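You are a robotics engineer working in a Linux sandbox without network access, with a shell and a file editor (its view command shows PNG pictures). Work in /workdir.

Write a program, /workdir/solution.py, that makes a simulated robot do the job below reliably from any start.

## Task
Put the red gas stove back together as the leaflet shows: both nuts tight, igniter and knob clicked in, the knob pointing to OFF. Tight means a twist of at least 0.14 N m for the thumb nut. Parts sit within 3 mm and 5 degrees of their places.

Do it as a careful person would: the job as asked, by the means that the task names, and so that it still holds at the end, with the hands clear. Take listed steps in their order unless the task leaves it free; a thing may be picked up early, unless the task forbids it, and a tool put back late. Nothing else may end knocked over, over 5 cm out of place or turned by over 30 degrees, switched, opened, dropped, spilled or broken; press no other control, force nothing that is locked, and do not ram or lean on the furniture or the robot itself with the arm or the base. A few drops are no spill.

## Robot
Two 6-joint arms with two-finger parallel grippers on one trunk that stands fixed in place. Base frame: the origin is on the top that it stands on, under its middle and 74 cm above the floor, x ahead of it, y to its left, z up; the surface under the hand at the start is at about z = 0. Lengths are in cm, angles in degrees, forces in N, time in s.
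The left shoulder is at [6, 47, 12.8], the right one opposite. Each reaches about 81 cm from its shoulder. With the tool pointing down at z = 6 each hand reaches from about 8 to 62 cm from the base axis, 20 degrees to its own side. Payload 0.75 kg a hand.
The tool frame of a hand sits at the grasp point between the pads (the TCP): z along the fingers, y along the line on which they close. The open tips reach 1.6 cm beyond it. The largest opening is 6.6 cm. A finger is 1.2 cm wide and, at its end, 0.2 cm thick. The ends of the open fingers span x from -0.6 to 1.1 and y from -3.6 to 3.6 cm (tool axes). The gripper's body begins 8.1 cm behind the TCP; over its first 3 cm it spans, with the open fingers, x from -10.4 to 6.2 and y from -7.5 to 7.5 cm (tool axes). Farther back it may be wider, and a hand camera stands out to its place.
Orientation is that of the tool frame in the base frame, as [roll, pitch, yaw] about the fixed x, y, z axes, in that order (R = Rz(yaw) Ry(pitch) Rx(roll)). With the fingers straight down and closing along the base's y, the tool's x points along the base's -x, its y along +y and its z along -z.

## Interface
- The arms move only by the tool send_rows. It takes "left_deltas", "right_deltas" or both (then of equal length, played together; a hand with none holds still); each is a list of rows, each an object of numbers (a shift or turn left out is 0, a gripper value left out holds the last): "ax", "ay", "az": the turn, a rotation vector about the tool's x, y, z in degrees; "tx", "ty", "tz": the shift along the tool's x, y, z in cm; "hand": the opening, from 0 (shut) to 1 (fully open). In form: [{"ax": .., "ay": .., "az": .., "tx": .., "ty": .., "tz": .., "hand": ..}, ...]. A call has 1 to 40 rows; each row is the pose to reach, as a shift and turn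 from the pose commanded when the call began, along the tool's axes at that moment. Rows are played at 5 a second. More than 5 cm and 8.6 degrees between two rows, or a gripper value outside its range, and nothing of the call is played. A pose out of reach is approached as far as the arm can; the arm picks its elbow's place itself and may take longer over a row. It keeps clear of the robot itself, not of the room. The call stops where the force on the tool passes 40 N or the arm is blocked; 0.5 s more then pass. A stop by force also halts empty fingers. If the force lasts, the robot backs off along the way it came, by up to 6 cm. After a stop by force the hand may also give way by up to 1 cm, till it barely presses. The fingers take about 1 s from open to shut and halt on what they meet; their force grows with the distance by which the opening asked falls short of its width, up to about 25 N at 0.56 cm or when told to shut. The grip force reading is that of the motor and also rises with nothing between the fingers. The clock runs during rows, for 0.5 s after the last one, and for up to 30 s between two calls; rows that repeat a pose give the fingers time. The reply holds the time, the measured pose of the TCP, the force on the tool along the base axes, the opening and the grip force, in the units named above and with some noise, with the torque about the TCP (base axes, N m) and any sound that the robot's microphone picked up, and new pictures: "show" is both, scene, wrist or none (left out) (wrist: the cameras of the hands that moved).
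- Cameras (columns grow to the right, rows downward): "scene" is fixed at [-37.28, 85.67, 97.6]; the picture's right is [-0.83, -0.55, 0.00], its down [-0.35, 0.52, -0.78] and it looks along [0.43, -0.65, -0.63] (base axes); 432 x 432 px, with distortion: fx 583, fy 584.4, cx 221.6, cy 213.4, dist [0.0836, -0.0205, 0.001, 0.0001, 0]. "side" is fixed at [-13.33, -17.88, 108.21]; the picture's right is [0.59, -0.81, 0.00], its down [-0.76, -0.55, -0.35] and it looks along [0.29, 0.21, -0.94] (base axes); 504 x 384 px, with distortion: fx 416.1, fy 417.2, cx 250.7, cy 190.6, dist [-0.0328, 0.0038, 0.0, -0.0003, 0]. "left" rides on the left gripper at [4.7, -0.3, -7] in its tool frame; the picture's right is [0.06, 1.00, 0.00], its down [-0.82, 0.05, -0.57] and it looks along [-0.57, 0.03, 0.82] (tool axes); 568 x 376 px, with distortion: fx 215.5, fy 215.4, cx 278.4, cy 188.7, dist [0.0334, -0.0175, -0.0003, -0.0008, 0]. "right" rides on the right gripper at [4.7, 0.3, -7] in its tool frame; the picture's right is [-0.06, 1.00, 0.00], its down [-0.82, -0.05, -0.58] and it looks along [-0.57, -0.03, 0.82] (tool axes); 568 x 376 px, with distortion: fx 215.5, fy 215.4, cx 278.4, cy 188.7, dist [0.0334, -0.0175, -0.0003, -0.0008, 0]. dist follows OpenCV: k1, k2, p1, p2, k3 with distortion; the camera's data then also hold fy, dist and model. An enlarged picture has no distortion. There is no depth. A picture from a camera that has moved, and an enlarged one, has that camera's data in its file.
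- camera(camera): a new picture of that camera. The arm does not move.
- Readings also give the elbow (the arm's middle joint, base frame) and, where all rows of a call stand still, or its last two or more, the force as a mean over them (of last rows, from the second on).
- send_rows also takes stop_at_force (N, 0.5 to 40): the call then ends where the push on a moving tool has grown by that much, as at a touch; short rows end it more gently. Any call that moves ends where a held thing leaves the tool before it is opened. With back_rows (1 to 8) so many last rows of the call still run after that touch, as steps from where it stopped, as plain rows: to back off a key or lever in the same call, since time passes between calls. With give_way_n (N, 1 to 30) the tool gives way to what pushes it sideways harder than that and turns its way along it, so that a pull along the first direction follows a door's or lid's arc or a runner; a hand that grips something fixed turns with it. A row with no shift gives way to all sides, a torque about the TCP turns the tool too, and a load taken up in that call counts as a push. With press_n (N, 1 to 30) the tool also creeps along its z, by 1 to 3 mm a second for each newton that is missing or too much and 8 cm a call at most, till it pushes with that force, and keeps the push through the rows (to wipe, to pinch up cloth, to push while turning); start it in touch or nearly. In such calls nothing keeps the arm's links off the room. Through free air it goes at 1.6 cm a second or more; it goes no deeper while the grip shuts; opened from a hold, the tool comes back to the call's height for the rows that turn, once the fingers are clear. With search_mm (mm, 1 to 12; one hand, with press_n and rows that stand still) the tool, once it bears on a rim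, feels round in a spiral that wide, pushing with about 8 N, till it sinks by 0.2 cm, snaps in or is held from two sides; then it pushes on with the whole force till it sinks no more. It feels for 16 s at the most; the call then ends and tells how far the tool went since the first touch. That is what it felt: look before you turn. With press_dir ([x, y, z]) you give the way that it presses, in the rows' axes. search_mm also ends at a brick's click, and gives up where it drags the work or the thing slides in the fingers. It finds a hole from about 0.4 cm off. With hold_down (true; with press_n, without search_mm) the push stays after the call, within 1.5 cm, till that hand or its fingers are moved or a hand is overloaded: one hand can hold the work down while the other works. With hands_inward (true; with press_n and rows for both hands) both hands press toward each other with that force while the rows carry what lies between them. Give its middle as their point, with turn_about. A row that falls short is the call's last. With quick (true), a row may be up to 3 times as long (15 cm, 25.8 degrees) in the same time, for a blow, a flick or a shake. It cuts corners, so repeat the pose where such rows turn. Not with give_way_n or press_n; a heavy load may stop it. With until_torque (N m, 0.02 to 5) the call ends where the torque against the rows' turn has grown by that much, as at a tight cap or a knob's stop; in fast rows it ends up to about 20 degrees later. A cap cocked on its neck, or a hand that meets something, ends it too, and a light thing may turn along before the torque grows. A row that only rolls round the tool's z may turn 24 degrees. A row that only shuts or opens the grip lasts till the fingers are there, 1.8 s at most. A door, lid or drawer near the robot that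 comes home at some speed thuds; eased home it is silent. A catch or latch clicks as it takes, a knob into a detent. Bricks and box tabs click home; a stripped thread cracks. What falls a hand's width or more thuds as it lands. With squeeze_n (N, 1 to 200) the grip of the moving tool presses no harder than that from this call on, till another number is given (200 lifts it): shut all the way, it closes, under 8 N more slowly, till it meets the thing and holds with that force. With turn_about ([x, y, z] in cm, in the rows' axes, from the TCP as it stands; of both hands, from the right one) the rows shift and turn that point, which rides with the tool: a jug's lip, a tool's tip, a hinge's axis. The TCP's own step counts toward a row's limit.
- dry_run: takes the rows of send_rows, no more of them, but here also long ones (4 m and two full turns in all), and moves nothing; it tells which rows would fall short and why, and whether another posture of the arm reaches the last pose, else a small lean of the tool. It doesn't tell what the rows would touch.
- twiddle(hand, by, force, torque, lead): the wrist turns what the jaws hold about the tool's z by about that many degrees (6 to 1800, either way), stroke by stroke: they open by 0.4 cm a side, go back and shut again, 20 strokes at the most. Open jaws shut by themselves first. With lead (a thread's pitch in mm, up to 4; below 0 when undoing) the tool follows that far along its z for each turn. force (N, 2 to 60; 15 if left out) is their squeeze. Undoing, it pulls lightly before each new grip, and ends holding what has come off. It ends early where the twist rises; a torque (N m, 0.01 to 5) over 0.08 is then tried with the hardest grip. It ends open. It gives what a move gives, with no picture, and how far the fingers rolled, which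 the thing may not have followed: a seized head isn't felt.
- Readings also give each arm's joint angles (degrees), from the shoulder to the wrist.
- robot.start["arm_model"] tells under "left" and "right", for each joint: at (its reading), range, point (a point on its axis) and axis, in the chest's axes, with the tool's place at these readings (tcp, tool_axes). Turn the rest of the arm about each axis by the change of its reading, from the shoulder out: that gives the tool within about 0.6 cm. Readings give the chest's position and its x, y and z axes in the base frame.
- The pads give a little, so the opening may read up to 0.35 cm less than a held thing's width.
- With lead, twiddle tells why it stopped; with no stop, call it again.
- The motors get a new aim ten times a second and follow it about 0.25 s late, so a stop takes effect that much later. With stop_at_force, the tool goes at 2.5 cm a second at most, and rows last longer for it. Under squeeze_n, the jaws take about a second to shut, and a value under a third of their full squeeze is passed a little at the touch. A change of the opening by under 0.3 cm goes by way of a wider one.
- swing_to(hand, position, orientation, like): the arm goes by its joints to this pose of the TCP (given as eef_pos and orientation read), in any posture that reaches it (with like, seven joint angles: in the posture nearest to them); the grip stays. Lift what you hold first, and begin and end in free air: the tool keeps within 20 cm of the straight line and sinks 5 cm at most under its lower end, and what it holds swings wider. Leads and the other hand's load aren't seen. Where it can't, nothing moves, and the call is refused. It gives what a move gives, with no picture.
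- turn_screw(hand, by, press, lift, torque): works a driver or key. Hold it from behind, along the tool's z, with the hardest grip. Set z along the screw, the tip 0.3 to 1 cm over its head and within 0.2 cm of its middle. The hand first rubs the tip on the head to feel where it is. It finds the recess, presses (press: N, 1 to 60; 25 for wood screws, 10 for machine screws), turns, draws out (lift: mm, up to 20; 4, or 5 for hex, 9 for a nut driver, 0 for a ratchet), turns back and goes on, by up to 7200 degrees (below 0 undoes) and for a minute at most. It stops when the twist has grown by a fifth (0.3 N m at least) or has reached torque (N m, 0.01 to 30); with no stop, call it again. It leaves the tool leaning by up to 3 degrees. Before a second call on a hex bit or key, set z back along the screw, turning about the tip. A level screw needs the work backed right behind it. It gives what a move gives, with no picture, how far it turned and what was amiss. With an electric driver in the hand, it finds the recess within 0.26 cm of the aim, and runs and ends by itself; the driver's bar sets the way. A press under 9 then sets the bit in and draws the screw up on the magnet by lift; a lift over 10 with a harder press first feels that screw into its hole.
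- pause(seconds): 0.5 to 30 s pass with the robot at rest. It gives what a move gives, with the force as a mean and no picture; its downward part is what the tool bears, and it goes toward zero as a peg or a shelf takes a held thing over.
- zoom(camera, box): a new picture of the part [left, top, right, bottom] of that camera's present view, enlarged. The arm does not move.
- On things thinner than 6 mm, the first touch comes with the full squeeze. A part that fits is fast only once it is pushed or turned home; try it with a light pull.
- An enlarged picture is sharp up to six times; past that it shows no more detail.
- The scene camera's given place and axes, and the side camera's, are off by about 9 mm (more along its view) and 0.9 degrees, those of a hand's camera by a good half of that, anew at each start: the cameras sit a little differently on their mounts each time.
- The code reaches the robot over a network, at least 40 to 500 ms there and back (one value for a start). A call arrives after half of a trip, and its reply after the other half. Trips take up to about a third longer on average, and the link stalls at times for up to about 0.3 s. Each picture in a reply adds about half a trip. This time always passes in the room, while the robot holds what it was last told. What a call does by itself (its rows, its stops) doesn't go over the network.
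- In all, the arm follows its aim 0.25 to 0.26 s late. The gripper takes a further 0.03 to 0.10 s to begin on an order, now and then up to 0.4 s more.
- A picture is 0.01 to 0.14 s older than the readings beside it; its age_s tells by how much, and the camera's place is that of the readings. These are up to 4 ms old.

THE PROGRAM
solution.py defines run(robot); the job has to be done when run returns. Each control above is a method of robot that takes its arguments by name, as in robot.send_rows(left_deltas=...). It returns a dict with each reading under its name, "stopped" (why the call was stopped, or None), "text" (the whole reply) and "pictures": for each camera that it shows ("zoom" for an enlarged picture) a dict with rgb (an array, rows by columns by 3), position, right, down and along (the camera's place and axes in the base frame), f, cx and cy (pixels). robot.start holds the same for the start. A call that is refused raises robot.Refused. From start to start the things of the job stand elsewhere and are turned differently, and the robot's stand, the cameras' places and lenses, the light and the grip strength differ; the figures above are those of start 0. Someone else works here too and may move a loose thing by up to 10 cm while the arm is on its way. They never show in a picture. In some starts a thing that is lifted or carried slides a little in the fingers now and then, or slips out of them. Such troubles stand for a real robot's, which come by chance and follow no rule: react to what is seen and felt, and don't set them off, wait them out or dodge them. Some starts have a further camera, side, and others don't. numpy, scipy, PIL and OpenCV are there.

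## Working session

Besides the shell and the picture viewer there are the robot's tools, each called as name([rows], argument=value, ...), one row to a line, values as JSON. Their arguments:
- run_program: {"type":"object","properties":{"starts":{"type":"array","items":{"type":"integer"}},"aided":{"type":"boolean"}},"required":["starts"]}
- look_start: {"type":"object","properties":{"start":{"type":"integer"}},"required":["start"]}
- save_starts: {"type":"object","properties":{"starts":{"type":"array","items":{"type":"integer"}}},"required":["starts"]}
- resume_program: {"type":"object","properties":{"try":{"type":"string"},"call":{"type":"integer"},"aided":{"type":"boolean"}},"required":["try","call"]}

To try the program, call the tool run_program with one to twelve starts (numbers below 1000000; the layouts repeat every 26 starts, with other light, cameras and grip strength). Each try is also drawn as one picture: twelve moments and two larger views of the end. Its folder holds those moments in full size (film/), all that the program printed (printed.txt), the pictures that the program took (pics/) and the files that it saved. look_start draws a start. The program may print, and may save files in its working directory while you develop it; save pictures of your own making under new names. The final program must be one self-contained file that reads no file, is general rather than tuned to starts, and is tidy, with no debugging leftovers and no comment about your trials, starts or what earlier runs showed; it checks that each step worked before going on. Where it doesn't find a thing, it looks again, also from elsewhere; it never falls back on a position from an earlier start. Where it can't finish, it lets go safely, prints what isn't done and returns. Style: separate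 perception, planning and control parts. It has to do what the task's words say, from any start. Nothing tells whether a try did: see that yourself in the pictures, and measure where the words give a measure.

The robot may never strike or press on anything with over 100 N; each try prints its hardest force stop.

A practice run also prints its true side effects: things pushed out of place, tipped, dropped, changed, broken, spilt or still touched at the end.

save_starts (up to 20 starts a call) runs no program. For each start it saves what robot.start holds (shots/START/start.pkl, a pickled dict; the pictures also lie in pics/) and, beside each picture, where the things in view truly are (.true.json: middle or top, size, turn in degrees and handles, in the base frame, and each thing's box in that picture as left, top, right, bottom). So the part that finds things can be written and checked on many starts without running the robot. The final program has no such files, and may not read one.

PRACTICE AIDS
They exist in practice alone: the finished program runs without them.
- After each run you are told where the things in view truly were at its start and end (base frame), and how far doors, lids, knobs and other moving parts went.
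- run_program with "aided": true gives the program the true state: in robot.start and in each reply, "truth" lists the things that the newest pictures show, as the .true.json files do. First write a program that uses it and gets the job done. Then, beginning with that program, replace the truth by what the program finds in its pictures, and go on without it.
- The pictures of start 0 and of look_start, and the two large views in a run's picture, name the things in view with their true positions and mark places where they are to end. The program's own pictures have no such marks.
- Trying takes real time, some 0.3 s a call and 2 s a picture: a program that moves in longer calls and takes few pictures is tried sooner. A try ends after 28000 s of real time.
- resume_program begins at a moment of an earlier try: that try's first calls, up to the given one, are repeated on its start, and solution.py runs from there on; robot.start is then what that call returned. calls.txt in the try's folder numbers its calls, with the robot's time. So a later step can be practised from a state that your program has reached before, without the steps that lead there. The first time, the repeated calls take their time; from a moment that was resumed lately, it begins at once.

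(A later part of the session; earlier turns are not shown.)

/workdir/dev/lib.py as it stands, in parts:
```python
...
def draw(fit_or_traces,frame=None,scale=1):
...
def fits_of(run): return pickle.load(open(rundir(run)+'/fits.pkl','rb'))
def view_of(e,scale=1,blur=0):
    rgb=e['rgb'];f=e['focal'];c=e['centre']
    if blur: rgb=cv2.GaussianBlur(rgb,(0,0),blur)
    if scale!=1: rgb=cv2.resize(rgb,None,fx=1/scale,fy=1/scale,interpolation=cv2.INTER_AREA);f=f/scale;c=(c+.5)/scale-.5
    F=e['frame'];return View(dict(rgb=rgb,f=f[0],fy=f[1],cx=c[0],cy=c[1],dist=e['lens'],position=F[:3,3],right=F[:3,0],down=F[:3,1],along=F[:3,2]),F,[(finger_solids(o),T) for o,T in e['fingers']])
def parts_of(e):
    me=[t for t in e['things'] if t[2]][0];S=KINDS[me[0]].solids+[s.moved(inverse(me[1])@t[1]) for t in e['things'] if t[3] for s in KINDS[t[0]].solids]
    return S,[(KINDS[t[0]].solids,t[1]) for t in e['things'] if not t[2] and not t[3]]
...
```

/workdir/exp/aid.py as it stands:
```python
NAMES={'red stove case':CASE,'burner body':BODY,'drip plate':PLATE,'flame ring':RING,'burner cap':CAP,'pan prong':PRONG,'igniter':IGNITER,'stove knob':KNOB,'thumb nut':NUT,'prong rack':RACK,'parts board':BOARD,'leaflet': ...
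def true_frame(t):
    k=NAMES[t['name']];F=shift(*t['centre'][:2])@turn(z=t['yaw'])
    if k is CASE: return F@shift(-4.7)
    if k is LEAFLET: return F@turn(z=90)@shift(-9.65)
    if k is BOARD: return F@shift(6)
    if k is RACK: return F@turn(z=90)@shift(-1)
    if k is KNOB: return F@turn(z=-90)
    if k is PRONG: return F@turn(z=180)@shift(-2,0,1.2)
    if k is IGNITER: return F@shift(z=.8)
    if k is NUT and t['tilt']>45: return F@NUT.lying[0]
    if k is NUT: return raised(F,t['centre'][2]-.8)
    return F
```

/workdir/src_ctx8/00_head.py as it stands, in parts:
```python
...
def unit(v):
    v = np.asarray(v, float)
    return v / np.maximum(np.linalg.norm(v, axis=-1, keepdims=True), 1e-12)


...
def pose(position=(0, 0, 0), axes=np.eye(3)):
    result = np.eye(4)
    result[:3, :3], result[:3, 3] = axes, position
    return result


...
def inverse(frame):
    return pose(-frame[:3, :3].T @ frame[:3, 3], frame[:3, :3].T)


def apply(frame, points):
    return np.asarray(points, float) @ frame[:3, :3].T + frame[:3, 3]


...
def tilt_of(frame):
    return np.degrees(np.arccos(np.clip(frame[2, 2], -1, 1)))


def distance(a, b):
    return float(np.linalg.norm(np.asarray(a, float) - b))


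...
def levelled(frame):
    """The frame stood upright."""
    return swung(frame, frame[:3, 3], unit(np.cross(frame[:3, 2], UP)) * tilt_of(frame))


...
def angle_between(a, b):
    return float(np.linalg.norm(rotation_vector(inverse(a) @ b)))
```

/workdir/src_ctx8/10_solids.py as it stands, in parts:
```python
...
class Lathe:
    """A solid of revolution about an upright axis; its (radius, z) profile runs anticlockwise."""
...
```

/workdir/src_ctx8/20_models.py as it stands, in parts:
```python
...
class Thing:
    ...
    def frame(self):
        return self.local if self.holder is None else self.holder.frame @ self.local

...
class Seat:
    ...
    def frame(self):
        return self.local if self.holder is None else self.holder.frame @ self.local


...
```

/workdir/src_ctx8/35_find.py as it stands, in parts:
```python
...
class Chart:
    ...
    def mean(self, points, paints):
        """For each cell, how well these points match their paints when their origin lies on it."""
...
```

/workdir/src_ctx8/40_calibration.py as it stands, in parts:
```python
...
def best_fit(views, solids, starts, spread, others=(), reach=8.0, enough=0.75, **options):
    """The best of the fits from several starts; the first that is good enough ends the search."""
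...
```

View /workdir/view/a.png

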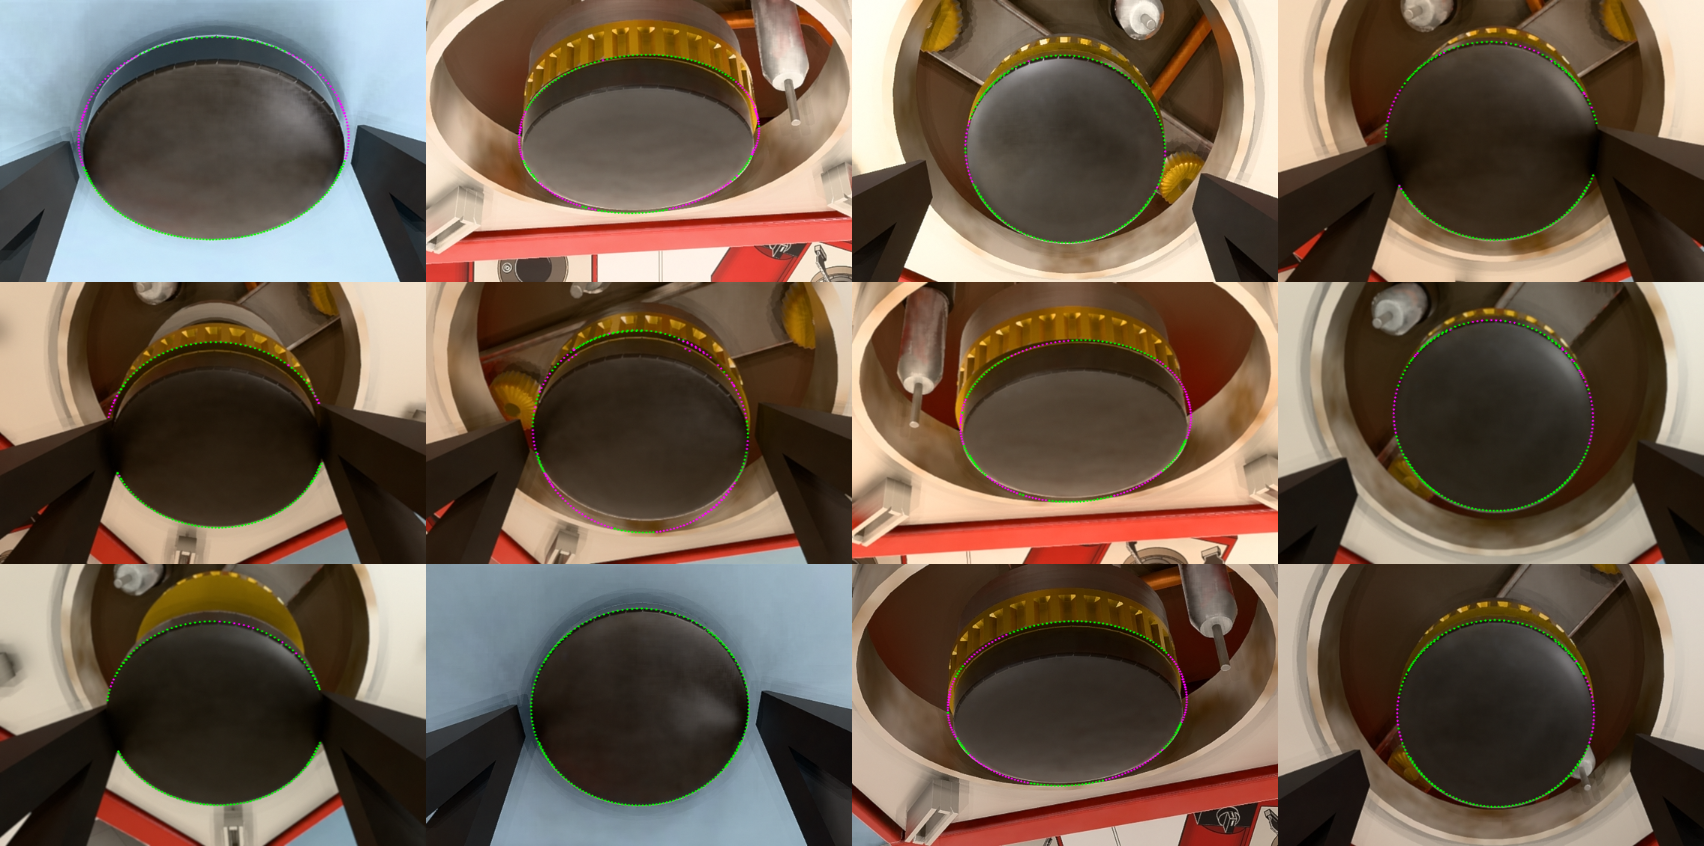

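```bash
cd /workdir/dev && cat > c2.py <<'EOF'
from lib import *
P=[]
for s in (181,168,178,185,188,191,167):
    F=fits_of('022_start%d'%s);seen=set()
    for a,b in zip(F,F[1:]):
        if a['name']==b['name']=='cap' and a['call']==b['call'] and a['focal'][0]>450 and b['focal'][0]>450 and a['call'] not in seen: seen.add(a['call']);P.append((s,a,b))
def make(z0,z1,b,R=2.8): return [Lathe([(0,0),(1.55,0),(1.55,z0),(R,z0),(R,z1),(R-b,1.6),(0,1.6)],'black')]
for dims in ((.6,1.5,.1),(.6,1.4,.2),(.7,1.5,.1),(.8,1.5,.1),(.6,1.55,.05,2.78),(.6,1.3,2.7)):
    S=make(*dims);out=[];ims=[]
    for s,a,b in P:
        V=[view_of(a),view_of(b)];st=a['start'];mid=apply(st,(0,0,.8))
        f=best_fit(V,S,[st],(.25,.25,.25,3,3,3),parts_of(a)[1],max(v.focal[0] for v in V)/40+4,pivot=inverse(st)@pose(mid))
        d=apply(f.frame,(0,0,.8))-mid
        out.append((f.support,np.hypot(*d[:2]),d[2],tilt_of(f.frame)));ims+=draw(f)
    out=np.array(out);print(dims,'mean',out.mean(0).round(2),'\n  sup',out[:,0].round(2),'\n  tilt',out[:,3].round(1))
    if dims==(.6,1.5,.1):
        ims=[cv2.resize(i,(426,282)) for i in ims[:12]];cv2.imwrite('../view/a.png',np.vstack([np.hstack(ims[i:i+4]) for i in range(0,12,4)])[:,:,::-1])
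EOF
OMP_NUM_THREADS=1 python3 c2.py
```

```text
(0.6, 1.5, 0.1) mean [ 0.57  0.14 -0.14  2.4 ] 
  sup [0.57 0.55 0.39 0.74 0.76 0.45 0.57 0.48 0.55 0.56 0.52 0.71 0.54 0.54] 
  tilt [1.9 2.  6.9 0.3 0.6 4.  2.1 2.1 2.6 2.8 3.5 0.9 3.1 0.9]
(0.6, 1.4, 0.2) mean [ 0.53  0.14 -0.07  2.19] 
  sup [0.6  0.52 0.42 0.66 0.71 0.47 0.54 0.52 0.45 0.46 0.52 0.69 0.5  0.38] 
  tilt [0.8 1.9 5.2 0.7 0.6 1.6 1.7 1.8 3.4 3.8 1.9 0.5 2.6 3.9]
(0.7, 1.5, 0.1) mean [ 0.56  0.15 -0.15  2.63] 
  sup [0.56 0.57 0.43 0.75 0.75 0.48 0.58 0.47 0.5  0.51 0.57 0.73 0.53 0.42] 
  tilt [1.8 2.  5.9 0.4 0.6 2.5 2.1 4.8 3.5 3.8 3.3 0.7 3.1 2.3]
(0.8, 1.5, 0.1) mean [ 0.53  0.15 -0.17  2.8 ] 
  sup [0.55 0.4  0.45 0.72 0.71 0.5  0.53 0.5  0.44 0.4  0.55 0.74 0.52 0.4 ] 
  tilt [2.4 2.  5.9 0.5 0.7 3.2 2.1 4.3 4.2 4.8 3.3 1.5 3.2 1.1]
(0.6, 1.55, 0.05, 2.78) mean [ 0.6   0.15 -0.14  2.31] 
  sup [0.6  0.58 0.41 0.73 0.79 0.47 0.62 0.65 0.58 0.58 0.57 0.64 0.58 0.55] 
  tilt [2.  2.9 6.5 0.5 0.9 4.4 0.9 0.7 2.3 2.8 1.8 0.8 3.6 2.4]
(0.6, 1.3, 2.7) mean [0.5  0.14 0.04 3.32] 
  sup [0.46 0.46 0.47 0.45 0.78 0.45 0.5  0.51 0.47 0.39 0.5  0.72 0.5  0.41] 
  tilt [3.3 1.9 6.1 5.1 0.6 3.8 2.6 5.  4.2 4.6 2.3 2.  3.8 1.2]
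```

View /workdir/view/a.png

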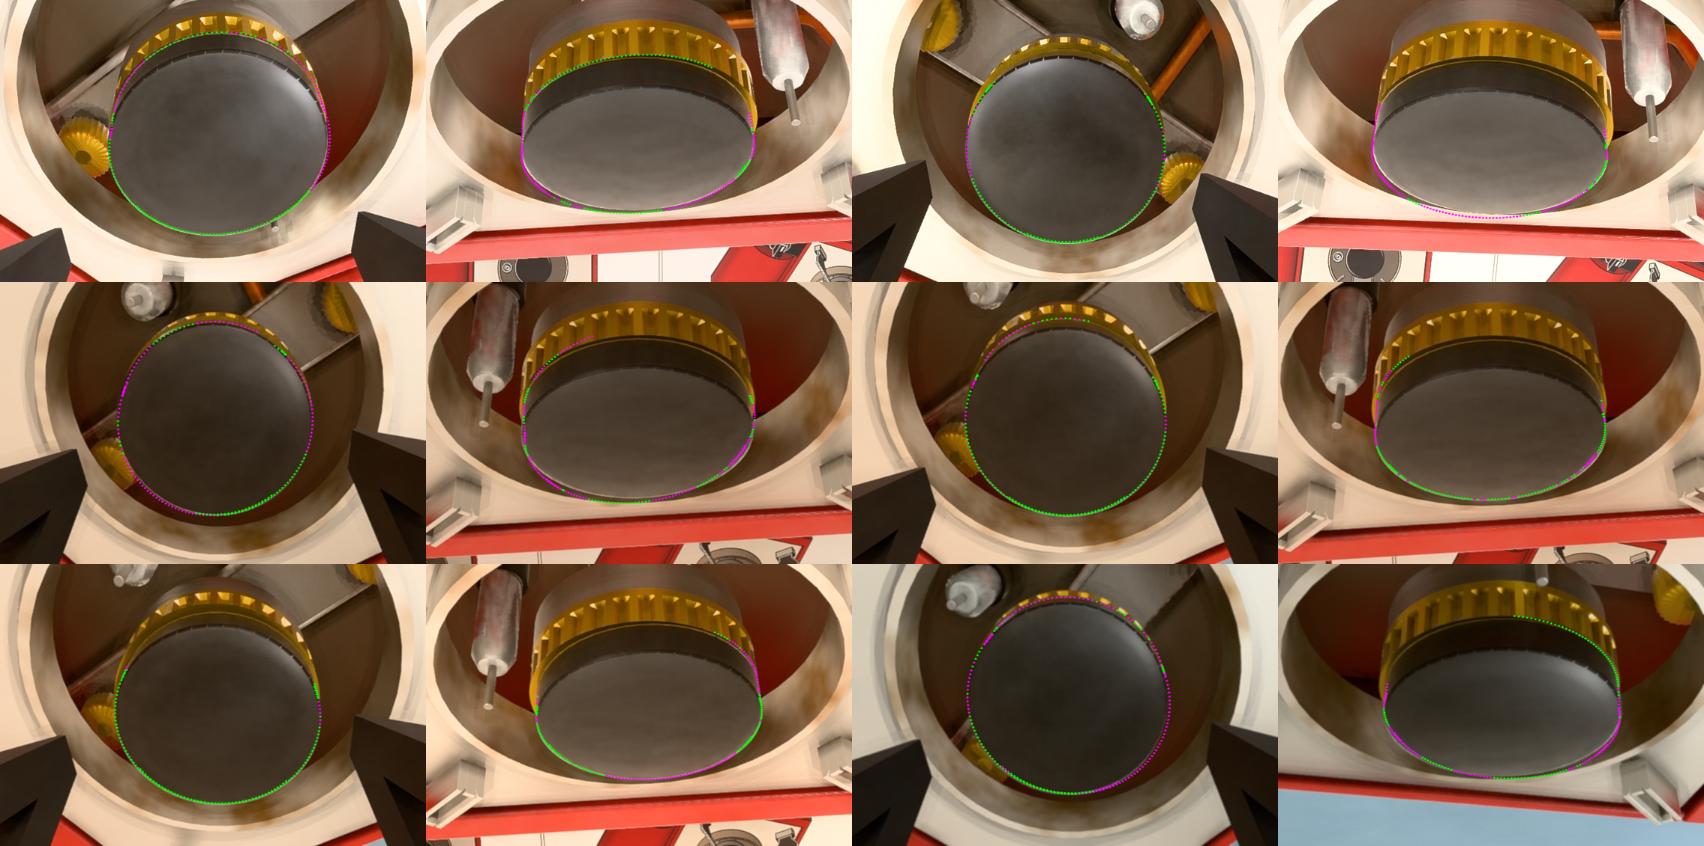

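```bash
cd /workdir/dev && cat > c3.py <<'EOF'
from lib import *
ims=[]
def make(z0,z1,R=2.8): return [Lathe([(0,0),(1.55,0),(1.55,z0),(R,z0),(R,z1),(R-.1,z1+.06),(0,1.6)],'black')]
for s in (181,168,178,185,188,191,167):
    e=[e for e in fits_of('022_start%d'%s) if e['name']=='cap' and e['focal'][0]>450][0]
    v=view_of(e);st=levelled(e['start']);r=[]
    for z0,z1 in ((.6,1.5),(.6,1.4),(.6,1.3),(.7,1.4),(.7,1.5),(.5,1.4),(.5,1.5)):
        f=best_fit([v],make(z0,z1),[st],(.3,.3,.3,.5,.5,.1),parts_of(e)[1],16);r.append('%.2f/%.2f/%.1f'%(f.support,f.frame[2,3],tilt_of(f.frame)))
        if (z0,z1)==(.6,1.4): ims+=draw(f)
    print(s,'%.0f'%np.degrees(np.arcsin(unit(v.frame[:3,3]-st[:3,3])[2])),*r)
ims=[cv2.resize(i,(568,376)) for i in ims[:6]];cv2.imwrite('../view/a.png',np.vstack([np.hstack(ims[i:i+3]) for i in range(0,6,3)])[:,:,::-1])
EOF
OMP_NUM_THREADS=1 python3 c3.py
```

```text
181 48 0.85/-0.09/1.0 0.90/0.02/0.5 0.89/0.10/0.4 0.89/0.00/0.4 0.89/-0.08/0.5 0.85/0.01/1.0 0.75/-0.14/1.1
168 68 0.79/-0.05/0.3 0.80/0.05/0.3 0.80/0.15/0.3 0.81/0.05/0.3 0.80/-0.05/0.3 0.79/0.05/0.2 0.79/-0.05/0.2
178 64 0.77/-0.08/0.1 0.77/0.02/0.1 0.77/0.12/0.0 0.78/0.02/0.1 0.77/-0.08/0.1 0.76/0.02/0.0 0.77/-0.08/0.1
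185 66 0.77/-0.07/0.2 0.78/0.03/0.1 0.78/0.13/0.1 0.78/0.03/0.2 0.78/-0.07/0.1 0.77/0.03/0.1 0.77/-0.07/0.2
188 64 0.55/-0.01/1.0 0.57/0.11/1.1 0.68/0.23/1.1 0.64/0.14/1.2 0.60/0.01/1.1 0.55/0.10/0.9 0.74/0.12/0.2
191 55 0.85/-0.13/0.7 0.87/-0.01/0.4 0.86/0.07/0.4 0.87/-0.02/0.4 0.87/-0.11/0.4 0.83/-0.03/0.7 0.76/-0.17/0.9
167 63 0.76/-0.12/0.5 0.77/-0.02/0.5 0.72/0.08/0.5 0.64/-0.08/1.2 0.62/-0.15/0.6 0.76/-0.02/0.5 0.75/-0.12/0.5
```

View /workdir/view/a.png

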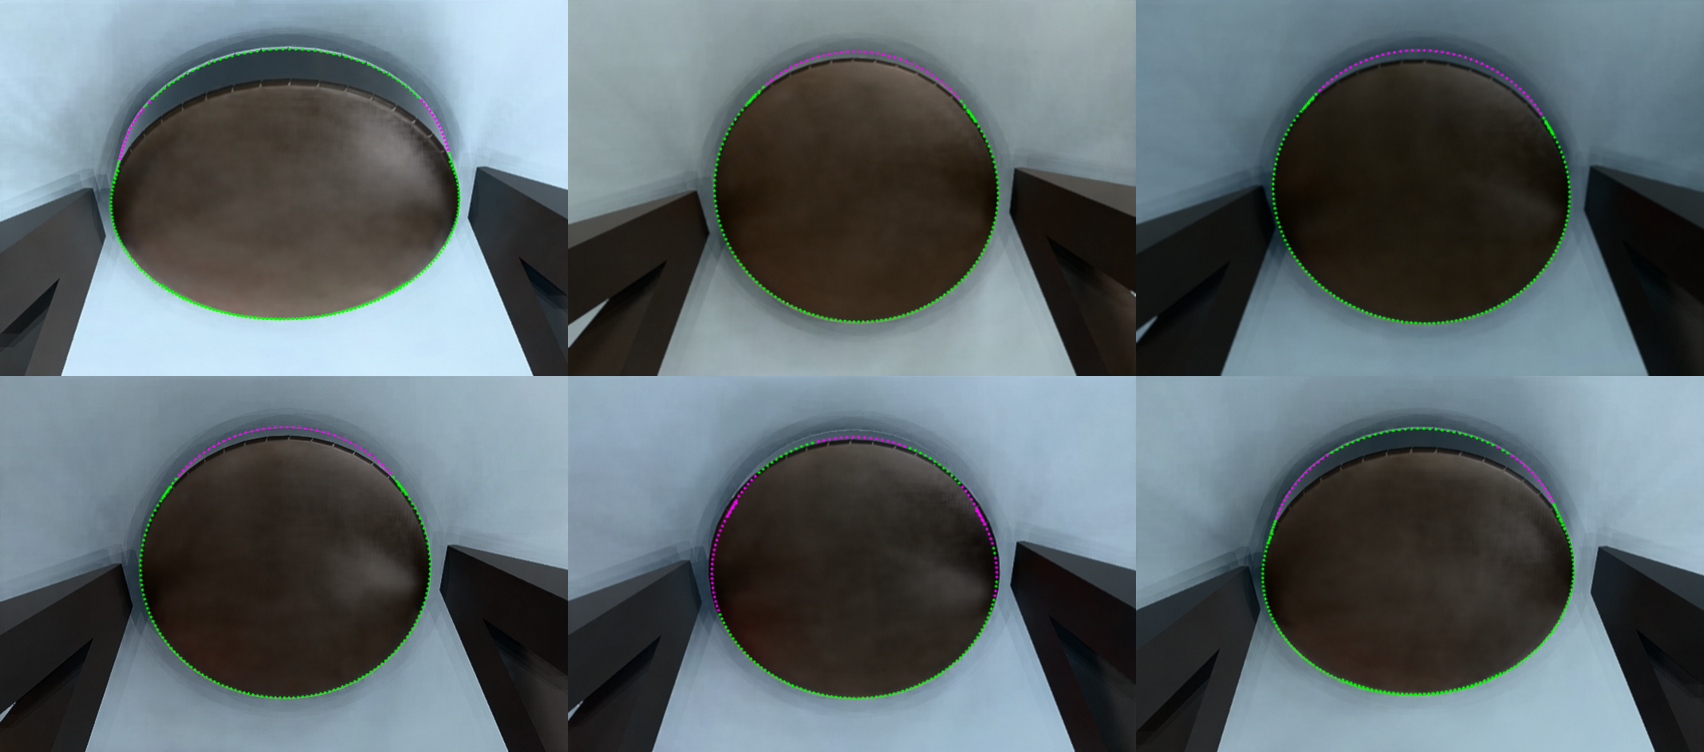

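```bash
cd /workdir && sed -n 1,125p src/10_solids.py; cat src/35_find.py | sed -n 1,125p
```

```text
# ======================================================================================
# Solids: shapes that can be hit by rays and that know their outline
# ======================================================================================

PAINTS = {
    'table': (110, 145, 165), 'red': (190, 45, 30), 'steel': (190, 186, 172),
    'cast': (130, 126, 115), 'floor': (88, 75, 58), 'black': (44, 41, 36),
    'brass': (190, 150, 25), 'wood': (180, 132, 62), 'white': (222, 220, 214),
    'copper': (200, 105, 30), 'finger': (32, 29, 25), 'unknown': (128, 128, 128),
}
PAINT_NAMES = list(PAINTS)
PAINT_COLOURS = np.array(list(PAINTS.values()), float)
BRASS = PAINT_NAMES.index('brass')
DARK = [PAINT_NAMES.index(name) for name in ('black', 'finger')]


class Block:
    """A convex solid given by its corners; bevel is the radius of its edges, bore that of a hole down its middle."""

    def __init__(self, corners, paint, bevel=0.0, traced=True, bore=0.0):
        self.corners, self.bore = np.asarray(corners, float), bore
        self.paint, self.bevel, self.traced = PAINT_NAMES.index(paint), bevel, traced
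        hull = ConvexHull(self.corners)
        normals = hull.equations[:, :3]
        self.planes = np.unique(hull.equations.round(6), axis=0)
        edges = {}
        for i, neighbours in enumerate(hull.neighbors):
            for j in neighbours:
                if j > i and normals[i] @ normals[j] < 0.9999:
                    ends = tuple(sorted(set(hull.simplices[i]) & set(hull.simplices[j])))
                    edges[ends] = (normals[i], normals[j])
        self.edges = [(*self.corners[list(ends)], *edges[ends]) for ends in sorted(edges)]
        self.centre = self.corners.mean(0)
        self.radius = np.linalg.norm(self.corners - self.centre, axis=1).max()

    def moved(self, frame):
        return Block(apply(frame, self.corners), PAINT_NAMES[self.paint], self.bevel, self.traced, self.bore)

    def gap(self, points):
        """How far points are outside; below zero within."""
        outside = (points @ self.planes[:, :3].T + self.planes[:, 3]).max(1)
        return np.maximum(outside, self.bore - self.off_middle(points)) if self.bore else outside

    def off_middle(self, points):
        return np.linalg.norm((points - self.centre)[:, :2], axis=1)

    def skin(self, step):
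        return np.concatenate([np.linspace(a, b, int(distance(a, b) / step) + 2) for a, b, _, _ in self.edges])

    def hit(self, eye, rays):
        normals = self.planes[:, :3]
        slope = rays @ normals.T
        reach = -(normals @ eye + self.planes[:, 3]) / np.where(np.abs(slope) < 1e-12, 1e-12, slope)
        enter = np.where(slope <= -1e-12, reach, -np.inf)
        leave = np.where(slope > -1e-12, reach, np.inf).min(1)
        depth = enter.max(1)
        found = (depth < leave) & (depth > 0)
        if self.bore:
            found[found] = self.off_middle(eye + depth[found, None] * rays[found]) > self.bore
        return np.where(found, depth, np.inf), normals[enter.argmax(1)]

    def outline(self, eye, step):
        """Yields (points on the sharp edge, tangents, points as they appear) for each edge."""
        for a, b, first, second in self.edges:
            facing = int(first @ (eye - a) > 0) + int(second @ (eye - a) > 0)
            if facing == 0:
                continue
            count = max(1, int(distance(a, b) / step + 0.37))
            points = a + np.outer((np.arange(count) + 0.5) / count, b - a)
            tangents = np.tile(unit(b - a), (count, 1))
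            seen = points
            if self.bevel and facing == 1:
                outward = unit(np.cross(b - a, a - eye))
                outward *= np.sign(outward @ (first + second))
                seen = points + self.bevel * (outward - (first + second) / (1 + first @ second))
            yield points, tangents, seen


class Lathe:
    """A solid of revolution about an upright axis; its (radius, z) profile runs anticlockwise."""

    bevel = 0.0

    def __init__(self, profile, paint, at=(0, 0), traced=True):
        self.profile = np.asarray(profile, float)
        self.paint, self.traced = PAINT_NAMES.index(paint), traced
        self.axis = np.array([at[0], at[1], 0.0])
        low, high = self.profile[:, 1].min(), self.profile[:, 1].max()
        self.centre = self.axis + UP * (low + high) / 2
        self.radius = np.hypot(self.profile[:, 0].max(), (high - low) / 2)

    def moved(self, frame):
        """This solid under a frame that stands upright."""
        x, y, z = apply(frame, self.axis)
        return Lathe(self.profile + (0, z), PAINT_NAMES[self.paint], (x, y), self.traced)

    def gap(self, points):
        flat = np.c_[np.linalg.norm((points - self.axis)[:, :2], axis=1), points[:, 2]]
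        offset, run = flat[:, None] - self.profile[:-1], np.diff(self.profile, axis=0)
        share = np.clip((offset * run).sum(2) / (run * run).sum(1), 0, 1)
        nearest = np.linalg.norm(offset - share[..., None] * run, axis=2).min(1)
        level = offset[..., 1] / np.where(run[:, 1] == 0, 1e-9, run[:, 1])
        walls_outside = ((level >= 0) & (level < 1) & (level * run[:, 0] > offset[..., 0])).sum(1)
        return np.where(walls_outside % 2, -nearest, nearest)

    def skin(self, step):
        return np.concatenate([points for points, _, _ in self.outline(self.axis + 100 * UP, step)])

    def hit(self, eye, rays):
        eye = eye - self.axis
        best, normals = np.full(len(rays), np.inf), np.zeros((len(rays), 3))
        climb = np.where(np.abs(rays[:, 2]) < 1e-9, 1e-9, rays[:, 2])
        for (r0, z0), (r1, z1) in zip(self.profile, self.profile[1:]):
            if abs(z1 - z0) < 1e-6:
                roots = [(z0 - eye[2]) / climb]
            else:
                taper = (r1 - r0) / (z1 - z0)
                level = r0 + taper * (eye[2] - z0)
                a = (rays[:, :2] ** 2).sum(1) - (taper * climb) ** 2
                a = np.where(np.abs(a) < 1e-12, 1e-12, a)
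                b = rays[:, :2] @ eye[:2] - taper * level * climb
                square = b * b - a * (eye[:2] @ eye[:2] - level ** 2)
                root = np.sqrt(np.abs(square))
                roots = [np.where(square > 0, (-b + sign * root) / a, -1.0) for sign in (-1, 1)]
            outward, upward = unit((z1 - z0, r0 - r1))


# ======================================================================================
# Perception: finding things by their colours
# ======================================================================================

# For each paint its tone less the table's, and how far that varies.
TONES = {
    'table': ((-0.1, 0.0, 0.0), (0.5, 0.07, 0.07)), 'red': ((-0.85, 1.3, 0.4), (0.6, 0.3, 0.25)),
    'steel': ((0.0, 0.23, 0.19), (0.4, 0.08, 0.09)), 'cast': ((-0.4, 0.21, 0.17), (0.45, 0.08, 0.09)),
    'floor': ((-0.95, 0.44, 0.43), (0.35, 0.17, 0.15)), 'black': ((-1.25, 0.25, 0.23), (0.42, 0.15, 0.2)),
    'wood': ((-0.4, 0.46, 0.77), (0.4, 0.09, 0.2)), 'white': ((0.1, 0.23, 0.17), (0.5, 0.15, 0.1)),
}


def table_tone(pictures):
    """The tone of the table top: the bluest wide surface in these pictures."""
    tones = np.concatenate([tone(picture['rgb'][:180:4, ::4].astype(float)).reshape(-1, 3) for picture in pictures])
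    blueness = -tones[:, 1:].sum(1)
    return np.median(tones[np.abs(blueness - np.percentile(blueness, 88)) < 0.05], axis=0)


def paint_shares(view, pixels):
    """How well each paint matches at these pixels, from 0 to 1."""
    column, row = np.moveaxis(np.clip(np.rint(pixels), 0, view.size - 1).astype(int), -1, 0)
    tones = tone(view.smooth[row, column]) - view.table
    shares = np.full((*tones.shape[:-1], len(PAINTS)), 0.5, np.float32)
    for name, (mean, spread) in TONES.items():
        likeness = 1.6 * np.exp(-0.5 * (((tones - mean) / spread) ** 2).sum(-1))
        shares[..., PAINT_NAMES.index(name)] = np.minimum(likeness, 1)
    yellowness = tones[..., 2] - 1.2 * np.maximum(tones[..., 1], 0.3)
    shares[..., BRASS] = np.clip((yellowness - 0.25) / 0.3, 0, 1)
    return shares


def pixel_grid(low, high, step):
    return np.stack(np.meshgrid(*(np.arange(a, b, step) for a, b in zip(low, high))), -1)


class Chart:
    """What paint the views show over a level grid, at any height, where nothing known is in the way."""

    def __init__(self, views, known, middle, half, step):
        self.step, self.layers, self.sources = step, {}, []
        self.cells = pixel_grid(np.subtract(middle, half), np.add(middle, half), step)
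        for view in views:
            pixels = pixel_grid((1.5, 1.5), view.size + 2, 4)
            depth, _, _, owner = cast_rays([*view.fingers, *known], view.frame[:3, 3], view.rays(pixels).reshape(-1, 3))
            hidden = np.where(owner >= 0, depth, np.inf).reshape(pixels.shape[:2]).astype(np.float32)
            if view.shares is None:
                view.shares = paint_shares(view, pixel_grid((0, 0), view.size, 1))
            self.sources.append((view, view.shares, cv2.erode(hidden, np.ones((3, 3)))))

    def layer(self, height):
        if height not in self.layers:
            points = np.dstack([self.cells, np.full(self.cells.shape[:2], height)])
            total = np.full((*points.shape[:2], 1), 1e-12, np.float32)
            sums = total * np.r_[0.6, np.full(len(PAINTS) - 1, 0.15)].astype(np.float32)
            for view, shares, hidden in self.sources:
                pixels = view.project(points)
                seen = np.nonzero(view.holds(pixels, 1))
                column, row = np.rint(pixels[seen]).astype(int).T
                span = np.linalg.norm(points[seen] - view.frame[:3, 3], axis=1)
                free = hidden[row // 4, column // 4] > span + 3
                weight = (free * ((view.frame[2, 3] - height) / span ** 3) ** 2)[:, None]
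                total[seen] += weight
                sums[seen] += weight * shares[row, column]
            self.layers[height] = np.ascontiguousarray(np.moveaxis(sums / total, 2, 0))
        return self.layers[height]

    def mean(self, points, paints):
        """For each cell, how well these points match their paints when their origin lies on it."""
        rows, columns = self.cells.shape[:2]
        total = np.zeros((rows, columns), np.float32)
        for (x, y), z, paint in zip(np.rint(points[:, :2] / self.step).astype(int), points[:, 2], paints):
            if abs(x) < columns and abs(y) < rows:
                part = self.layer(float(np.rint(z / 0.8) * 0.8))[paint]
                total[max(-y, 0):rows - max(y, 0), max(-x, 0):columns - max(x, 0)] += (
                    part[max(y, 0):rows + min(y, 0), max(x, 0):columns + min(x, 0)])
        return total / len(points)

    def candidates(self, solids, rest, yaws, period, count, grounds=('table',)):
        """The poses at which a body that rests like this, with these paints round it, matches best."""
        skin = apply(rest, np.concatenate([solid.skin(1.0) for solid in solids]))
        low, high = skin.min(0)[:2], skin.max(0)[:2]
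        step = np.sqrt(np.prod(high - low)) / 11
        gap = 0.6 + 0.25 * min(np.ptp(skin[:, 2]), 6)
        flat = pixel_grid(low - gap - 2 * step, high + gap + 2 * step, step)
        ground, eye = np.c_[flat.reshape(-1, 2), np.full(flat.size // 2, skin[:, 2].min())], 1e4 * UP
        rays = unit(ground - eye)
        depth, paint, _, owner = cast_rays([(solids, rest)], eye, rays)
        tops = eye + depth[:, None] * rays
        inside = np.flatnonzero((owner == 0) & (tops[:, 2] < 10))
        away = step * cv2.distanceTransform((owner < 0).reshape(flat.shape[:2]).astype(np.uint8), cv2.DIST_L2, 5)
        outside = np.flatnonzero((away > gap) & (away < gap + 1.5 * step))
        outside = outside[::len(outside) // 40 + 1]

        def score(spin):
            setting = sum(self.mean(apply(spin, ground[outside]), np.full(len(outside), PAINT_NAMES.index(name)))
                          for name in grounds)
            return self.mean(apply(spin, tops[inside]), paint[inside]) * np.minimum(setting, 1) ** 2

        scores, found = np.array([score(turn(z=yaw)) for yaw in yaws]), []
        for _ in range(count):
            best = np.unravel_index(scores.argmax(), scores.shape)
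            place = self.cells[best[1:]]
            found.append(shift(*place) @ turn(z=yaws[best[0]]) @ rest)
            near = np.linalg.norm(self.cells - place, axis=2) < max(4 * step, 2.0)
            alike = np.abs(wrap(np.subtract(yaws, yaws[best[0]]), period or 360)) < 35
            scores[alike[:, None, None] & near] = 0
        return found


def coverage(view, solids, frame, others):
    """How many pixels a body covers in a view, and how well they match its paints."""
    corners = view.project(apply(frame, np.concatenate([solid.skin(3.0) for solid in solids])))
    low, high = np.clip([corners.min(0), corners.max(0)], 0, view.size - 1)
    if (high - low).min() < 2:
        return 0.0, 0.0
    step = max(np.sqrt(np.prod(high - low)) / 30, 1)
    pixels = pixel_grid(low, high, step).reshape(-1, 2)
    _, paint, _, owner = cast_rays([(solids, frame), *view.fingers, *others], view.frame[:3, 3], view.rays(pixels))
    own = np.flatnonzero(owner == 0)
    if len(own) < 4:
        return 0.0, 0.0
```

```bash
cd /workdir/dev && cat > c4.py <<'EOF'
from lib import *
P=[];T=[];H=[]
for s in (181,168,178,185,188,191,167):
    F=fits_of('022_start%d'%s);seen=set()
    T.append([e for e in F if e['name']=='cap' and e['focal'][0]>450][0]);H+=[e for e in F if e['name']=='cap_held'][:2]
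    for a,b in zip(F,F[1:]):
        if a['name']==b['name']=='cap' and a['call']==b['call'] and a['focal'][0]>450 and b['focal'][0]>450 and a['call'] not in seen: seen.add(a['call']);P.append((s,a,b))
def make(z0,z1,b,h,R=2.8): return [Lathe([(0,0),(1.55,0),(1.55,z0),(R,z0),(R,z1)],'unknown'),Lathe([(R,z1),(R-b,z1+h),(0,1.6)],'black')]
for dims in ((.66,1.42,.12,.08),(.7,1.36,.12,.12),(.74,1.42,.12,.12),(.7,1.3,.1,.15)):
    S=make(*dims);out=[];ims=[]
    for s,a,b in P:
        V=[view_of(a),view_of(b)];st=a['start'];mid=apply(st,(0,0,.8))
        f=best_fit(V,S,[st],(.25,.25,.25,3,3,3),parts_of(a)[1],max(v.focal[0] for v in V)/40+4,pivot=inverse(st)@pose(mid))
        d=apply(f.frame,(0,0,.8))-mid
        out.append((f.support,np.hypot(*d[:2]),d[2],tilt_of(f.frame)));ims+=draw(f)
    out=np.array(out);print(dims,'mean',out.mean(0).round(2),'\n  sup',out[:,0].round(2),'\n  tilt',out[:,3].round(1),'\n off',np.hypot(out[:,1],out[:,2]).round(2))
    r=[];im2=[]
    for e in T:
        f=best_fit([view_of(e)],S,[e['start']],(.15,.15,.05,.3,.3,3),parts_of(e)[1],10);r.append('%.2f/%.2f/%.1f'%(f.support,f.frame[2,3],tilt_of(f.frame)));im2+=draw(f)
    print('  table',*r);r=[]
    for e in H[::2]:
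        f=best_fit([view_of(e)],S,[e['start']],(.1,.1,.1,2,2,2),parts_of(e)[1],10);r.append('%.2f/%.2f/%.1f'%(f.support,distance(f.frame[:3,3],e['start'][:3,3]),angle_between(f.frame,e['start'])));im2+=draw(f)
    print('  held',*r)
    if dims[0]==.66:
        ims=[cv2.resize(i,(426,282)) for i in ims[:4]+im2[:4]+im2[7:11]];cv2.imwrite('../view/a.png',np.vstack([np.hstack(ims[i:i+4]) for i in range(0,12,4)])[:,:,::-1])
EOF
OMP_NUM_THREADS=1 python3 c4.py
```

```text
(0.66, 1.42, 0.12, 0.08) mean [ 0.6   0.17 -0.01  1.83] 
  sup [0.66 0.64 0.51 0.54 0.8  0.48 0.62 0.59 0.6  0.55 0.6  0.72 0.55 0.49] 
  tilt [1.5 1.  4.3 3.8 0.9 3.1 2.2 1.4 0.5 0.9 2.  0.8 1.7 1.4] 
 off [0.19 0.15 0.33 0.18 0.21 0.28 0.15 0.05 0.2  0.14 0.09 0.16 0.22 0.22]
  table 1.00/-0.02/0.3 0.92/0.03/0.2 0.91/-0.00/0.1 0.92/0.01/0.1 0.92/0.20/0.2 0.98/-0.03/0.1 0.90/-0.04/0.3
  held 0.84/0.21/1.6 0.73/0.14/1.6 0.79/0.15/1.0 0.98/0.14/0.2 0.82/0.13/1.4 0.91/0.14/1.4 0.95/0.14/0.3
(0.7, 1.36, 0.12, 0.12) mean [ 0.62  0.15 -0.01  1.37] 
  sup [0.63 0.64 0.59 0.73 0.78 0.6  0.58 0.62 0.6  0.59 0.67 0.68 0.48 0.54] 
  tilt [1.4 1.  2.7 0.6 0.8 2.4 2.2 1.4 0.5 0.6 1.1 1.3 2.8 0.4] 
 off [0.19 0.15 0.15 0.11 0.18 0.27 0.1  0.06 0.22 0.17 0.07 0.16 0.17 0.25]
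  table 0.99/0.04/0.1 0.92/0.09/0.2 0.92/0.06/0.2 0.93/0.07/0.2 0.93/0.26/0.2 0.98/0.02/0.2 0.94/0.02/0.3
  held 0.67/0.21/1.9 0.77/0.10/1.5 0.81/0.10/0.9 0.98/0.07/0.2 0.79/0.07/1.6 0.79/0.13/1.8 0.94/0.08/0.3
(0.74, 1.42, 0.12, 0.12) mean [ 0.62  0.15 -0.07  1.45] 
  sup [0.63 0.65 0.61 0.71 0.81 0.58 0.59 0.6  0.61 0.58 0.67 0.69 0.48 0.48] 
  tilt [1.4 1.  2.7 0.5 0.8 2.4 2.2 1.2 0.5 0.6 1.1 1.3 2.8 1.8] 
 off [0.18 0.15 0.18 0.16 0.2  0.3  0.14 0.07 0.2  0.13 0.09 0.17 0.2  0.25]
  table 1.00/-0.02/0.1 0.92/0.03/0.2 0.92/-0.00/0.2 0.93/0.01/0.2 0.93/0.20/0.2 0.98/-0.04/0.2 0.94/-0.04/0.3
  held 0.64/0.15/1.0 0.76/0.15/1.5 0.81/0.15/0.9 0.98/0.13/0.2 0.77/0.14/1.4 0.80/0.15/1.8 0.93/0.14/0.2
(0.7, 1.3, 0.1, 0.15) mean [0.6  0.14 0.05 1.58] 
  sup [0.6  0.63 0.62 0.66 0.69 0.56 0.56 0.66 0.61 0.49 0.64 0.65 0.46 0.53] 
  tilt [1.8 1.  2.8 1.  1.8 2.7 2.3 0.9 0.7 0.7 1.5 1.4 2.8 0.7] 
 off [0.2  0.18 0.12 0.09 0.18 0.25 0.07 0.12 0.24 0.22 0.14 0.14 0.15 0.25]
  table 0.88/0.08/0.7 0.91/0.15/0.2 0.89/0.11/0.3 0.91/0.13/0.3 0.91/0.32/0.3 0.97/0.07/0.5 0.93/0.07/0.6
  held 0.65/0.21/2.3 0.76/0.04/1.7 0.75/0.05/1.7 0.96/0.02/0.5 0.73/0.08/2.2 0.77/0.15/2.4 0.86/0.03/0.8
```

View /workdir/view/a.png

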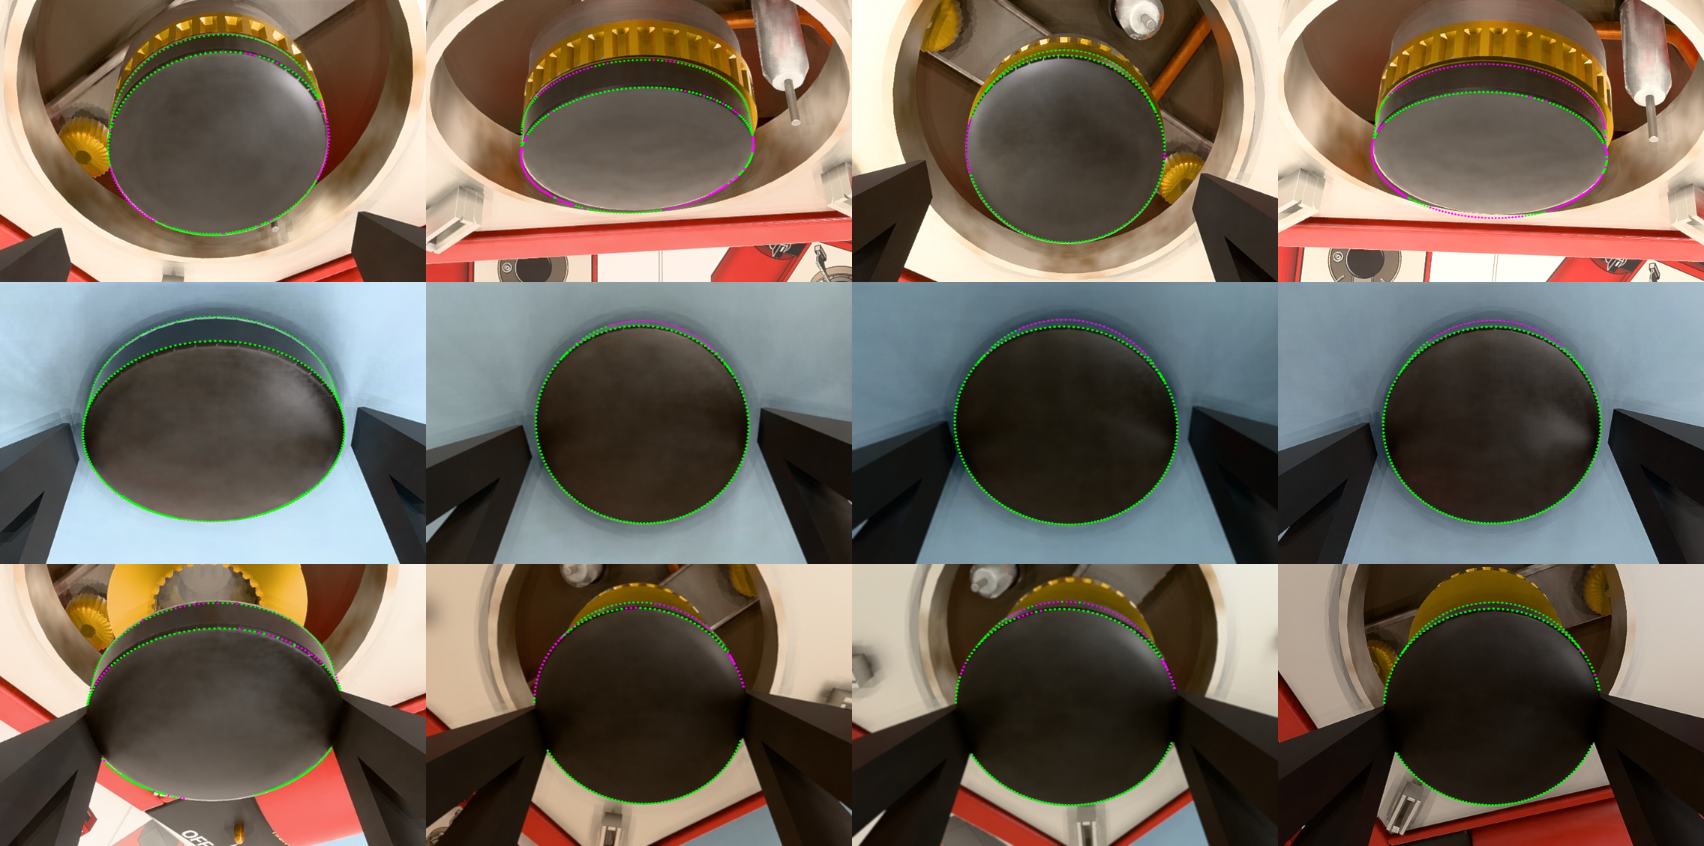

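```bash
cd /workdir && grep -n "plate" runs/022_start185/dev.txt | grep -v rivals | cut -c1-150 | head -30; echo; grep -n "TROUBLE\|reach_for plate\|put plate" runs/022_start191/dev.txt | cut -c1-150
```

```text
23:  20    91 stove [-0.08 -1.26 -0.01|-0.0 0.0 -0.4] leaflet 0.3/-2 plate 0.5/-0 rack 0.0/-0 board 0.1/-0 body 0.2/0 ring 0.2/-0 cap 0.1/0 knob 0.1/1
225: 275   820 reach_for plate left lean 0 cost 0.5 to stove
226: 277   839   fit 75 plate  0.80/218 [-0.06 -0.43 -0.22|0.2 0.0 -0.4] z -0.22
228: 280   843   fit 76 plate  0.77/230 [-0.03 -0.06 0.04|0.1 0.0 0.0] z -0.18
230: 282   848   lift plate width 0.19
231: 282   848 put plate left to stove
233: 283   854   fit 78 plate  0.66/223 [-0.05 0.11 0.01|0.3 0.1 -1.0] z 11.02
234: 283   854   held plate True [0.01 0.04 -0.02|-0.1 0.2 1.0]
236: 284   862   fit 80 plate  0.69/221 [0.00 -0.00 0.00|-0.0 0.0 -0.1] z 6.70
237: 284   862   held plate True [-0.01 0.00 0.00|0.0 -0.0 0.1]
245: 302   907   fit 84 plate x2 0.90/936 [-0.29 0.11 0.39|0.1 2.0 -0.5] z 6.34
246: 302   907   misfit plate 0.46 2.1
247: 302   907   fit 86 plate x2 0.90/936 [-0.29 0.11 0.39|0.1 2.0 -0.5] z 6.34
248: 302   907   release plate False [0.05 0.31 0.39|2.0 0.3 0.7] TRUE [0.  0.2 7.3] foot 6.0 yaw 91 tilt 2 (mine [0.1 0.3 7.3] y1 t2)
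249: 302   907 reach_for plate right lean 2 cost 0.4 to stove
251: 304   925   fit 88 plate  0.81/221 [-0.01 -0.05 0.03|0.4 0.0 -0.1] z 6.37
253: 307   935   fit 89 plate  0.73/209 [-0.02 -0.02 0.00|0.5 0.1 0.1] z 6.37
255: 309   941   lift plate width 0.27
256: 309   941 put plate right to stove
258: 310   943   fit 91 plate  0.63/175 [-0.06 -0.07 -0.00|0.7 0.2 -0.8] z 9.36
259: 310   943   held plate True [0.02 0.01 -0.04|-0.5 -0.5 0.8]
261: 311   950   fit 93 plate  0.71/174 [-0.00 -0.00 0.00|-0.0 -0.1 -0.1] z 6.79
262: 311   950   held plate True [-0.00 0.00 0.00|0.1 -0.0 0.1]
269: 322   981   fit 97 plate x2 0.90/915 [-0.11 0.07 0.15|0.1 -0.1 0.1] z 6.10
270: 322   981   misfit plate 0.11 0.2
271: 322   981   release plate True [-0.00 0.00 0.00|-0.0 -0.0 89.9] TRUE [-0.  0.  7.] foot 6.0 yaw 90 tilt 0 (mine [0. 0. 7.] y90 t0)
319: 368  1123 reach_for prong right lean 16 cost 2.7 to plate
326: 375  1144 put prong right to plate
328: 377  1158   fit 123 plate  0.95/82 [-0.06 0.04 -0.00|0.0 0.0 0.3] z 5.95
332: 379  1162   fit 126 plate  1.00/63 [-0.02 0.02 -0.00|-0.0 0.0 -0.0] z 5.94

243: 290   918 reach_for plate left lean 0 cost 0.5 to stove
249: 297   948 put plate left to stove
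309: 364  1114 TROUBLE Trouble the drip plate does not go into its place 
311: 365  1116 put plate left to table [41. 44.] t0
323: 372  1136 reach_for plate left lean 0 cost 0.6 to stove
329: 378  1148 put plate left to stove
```

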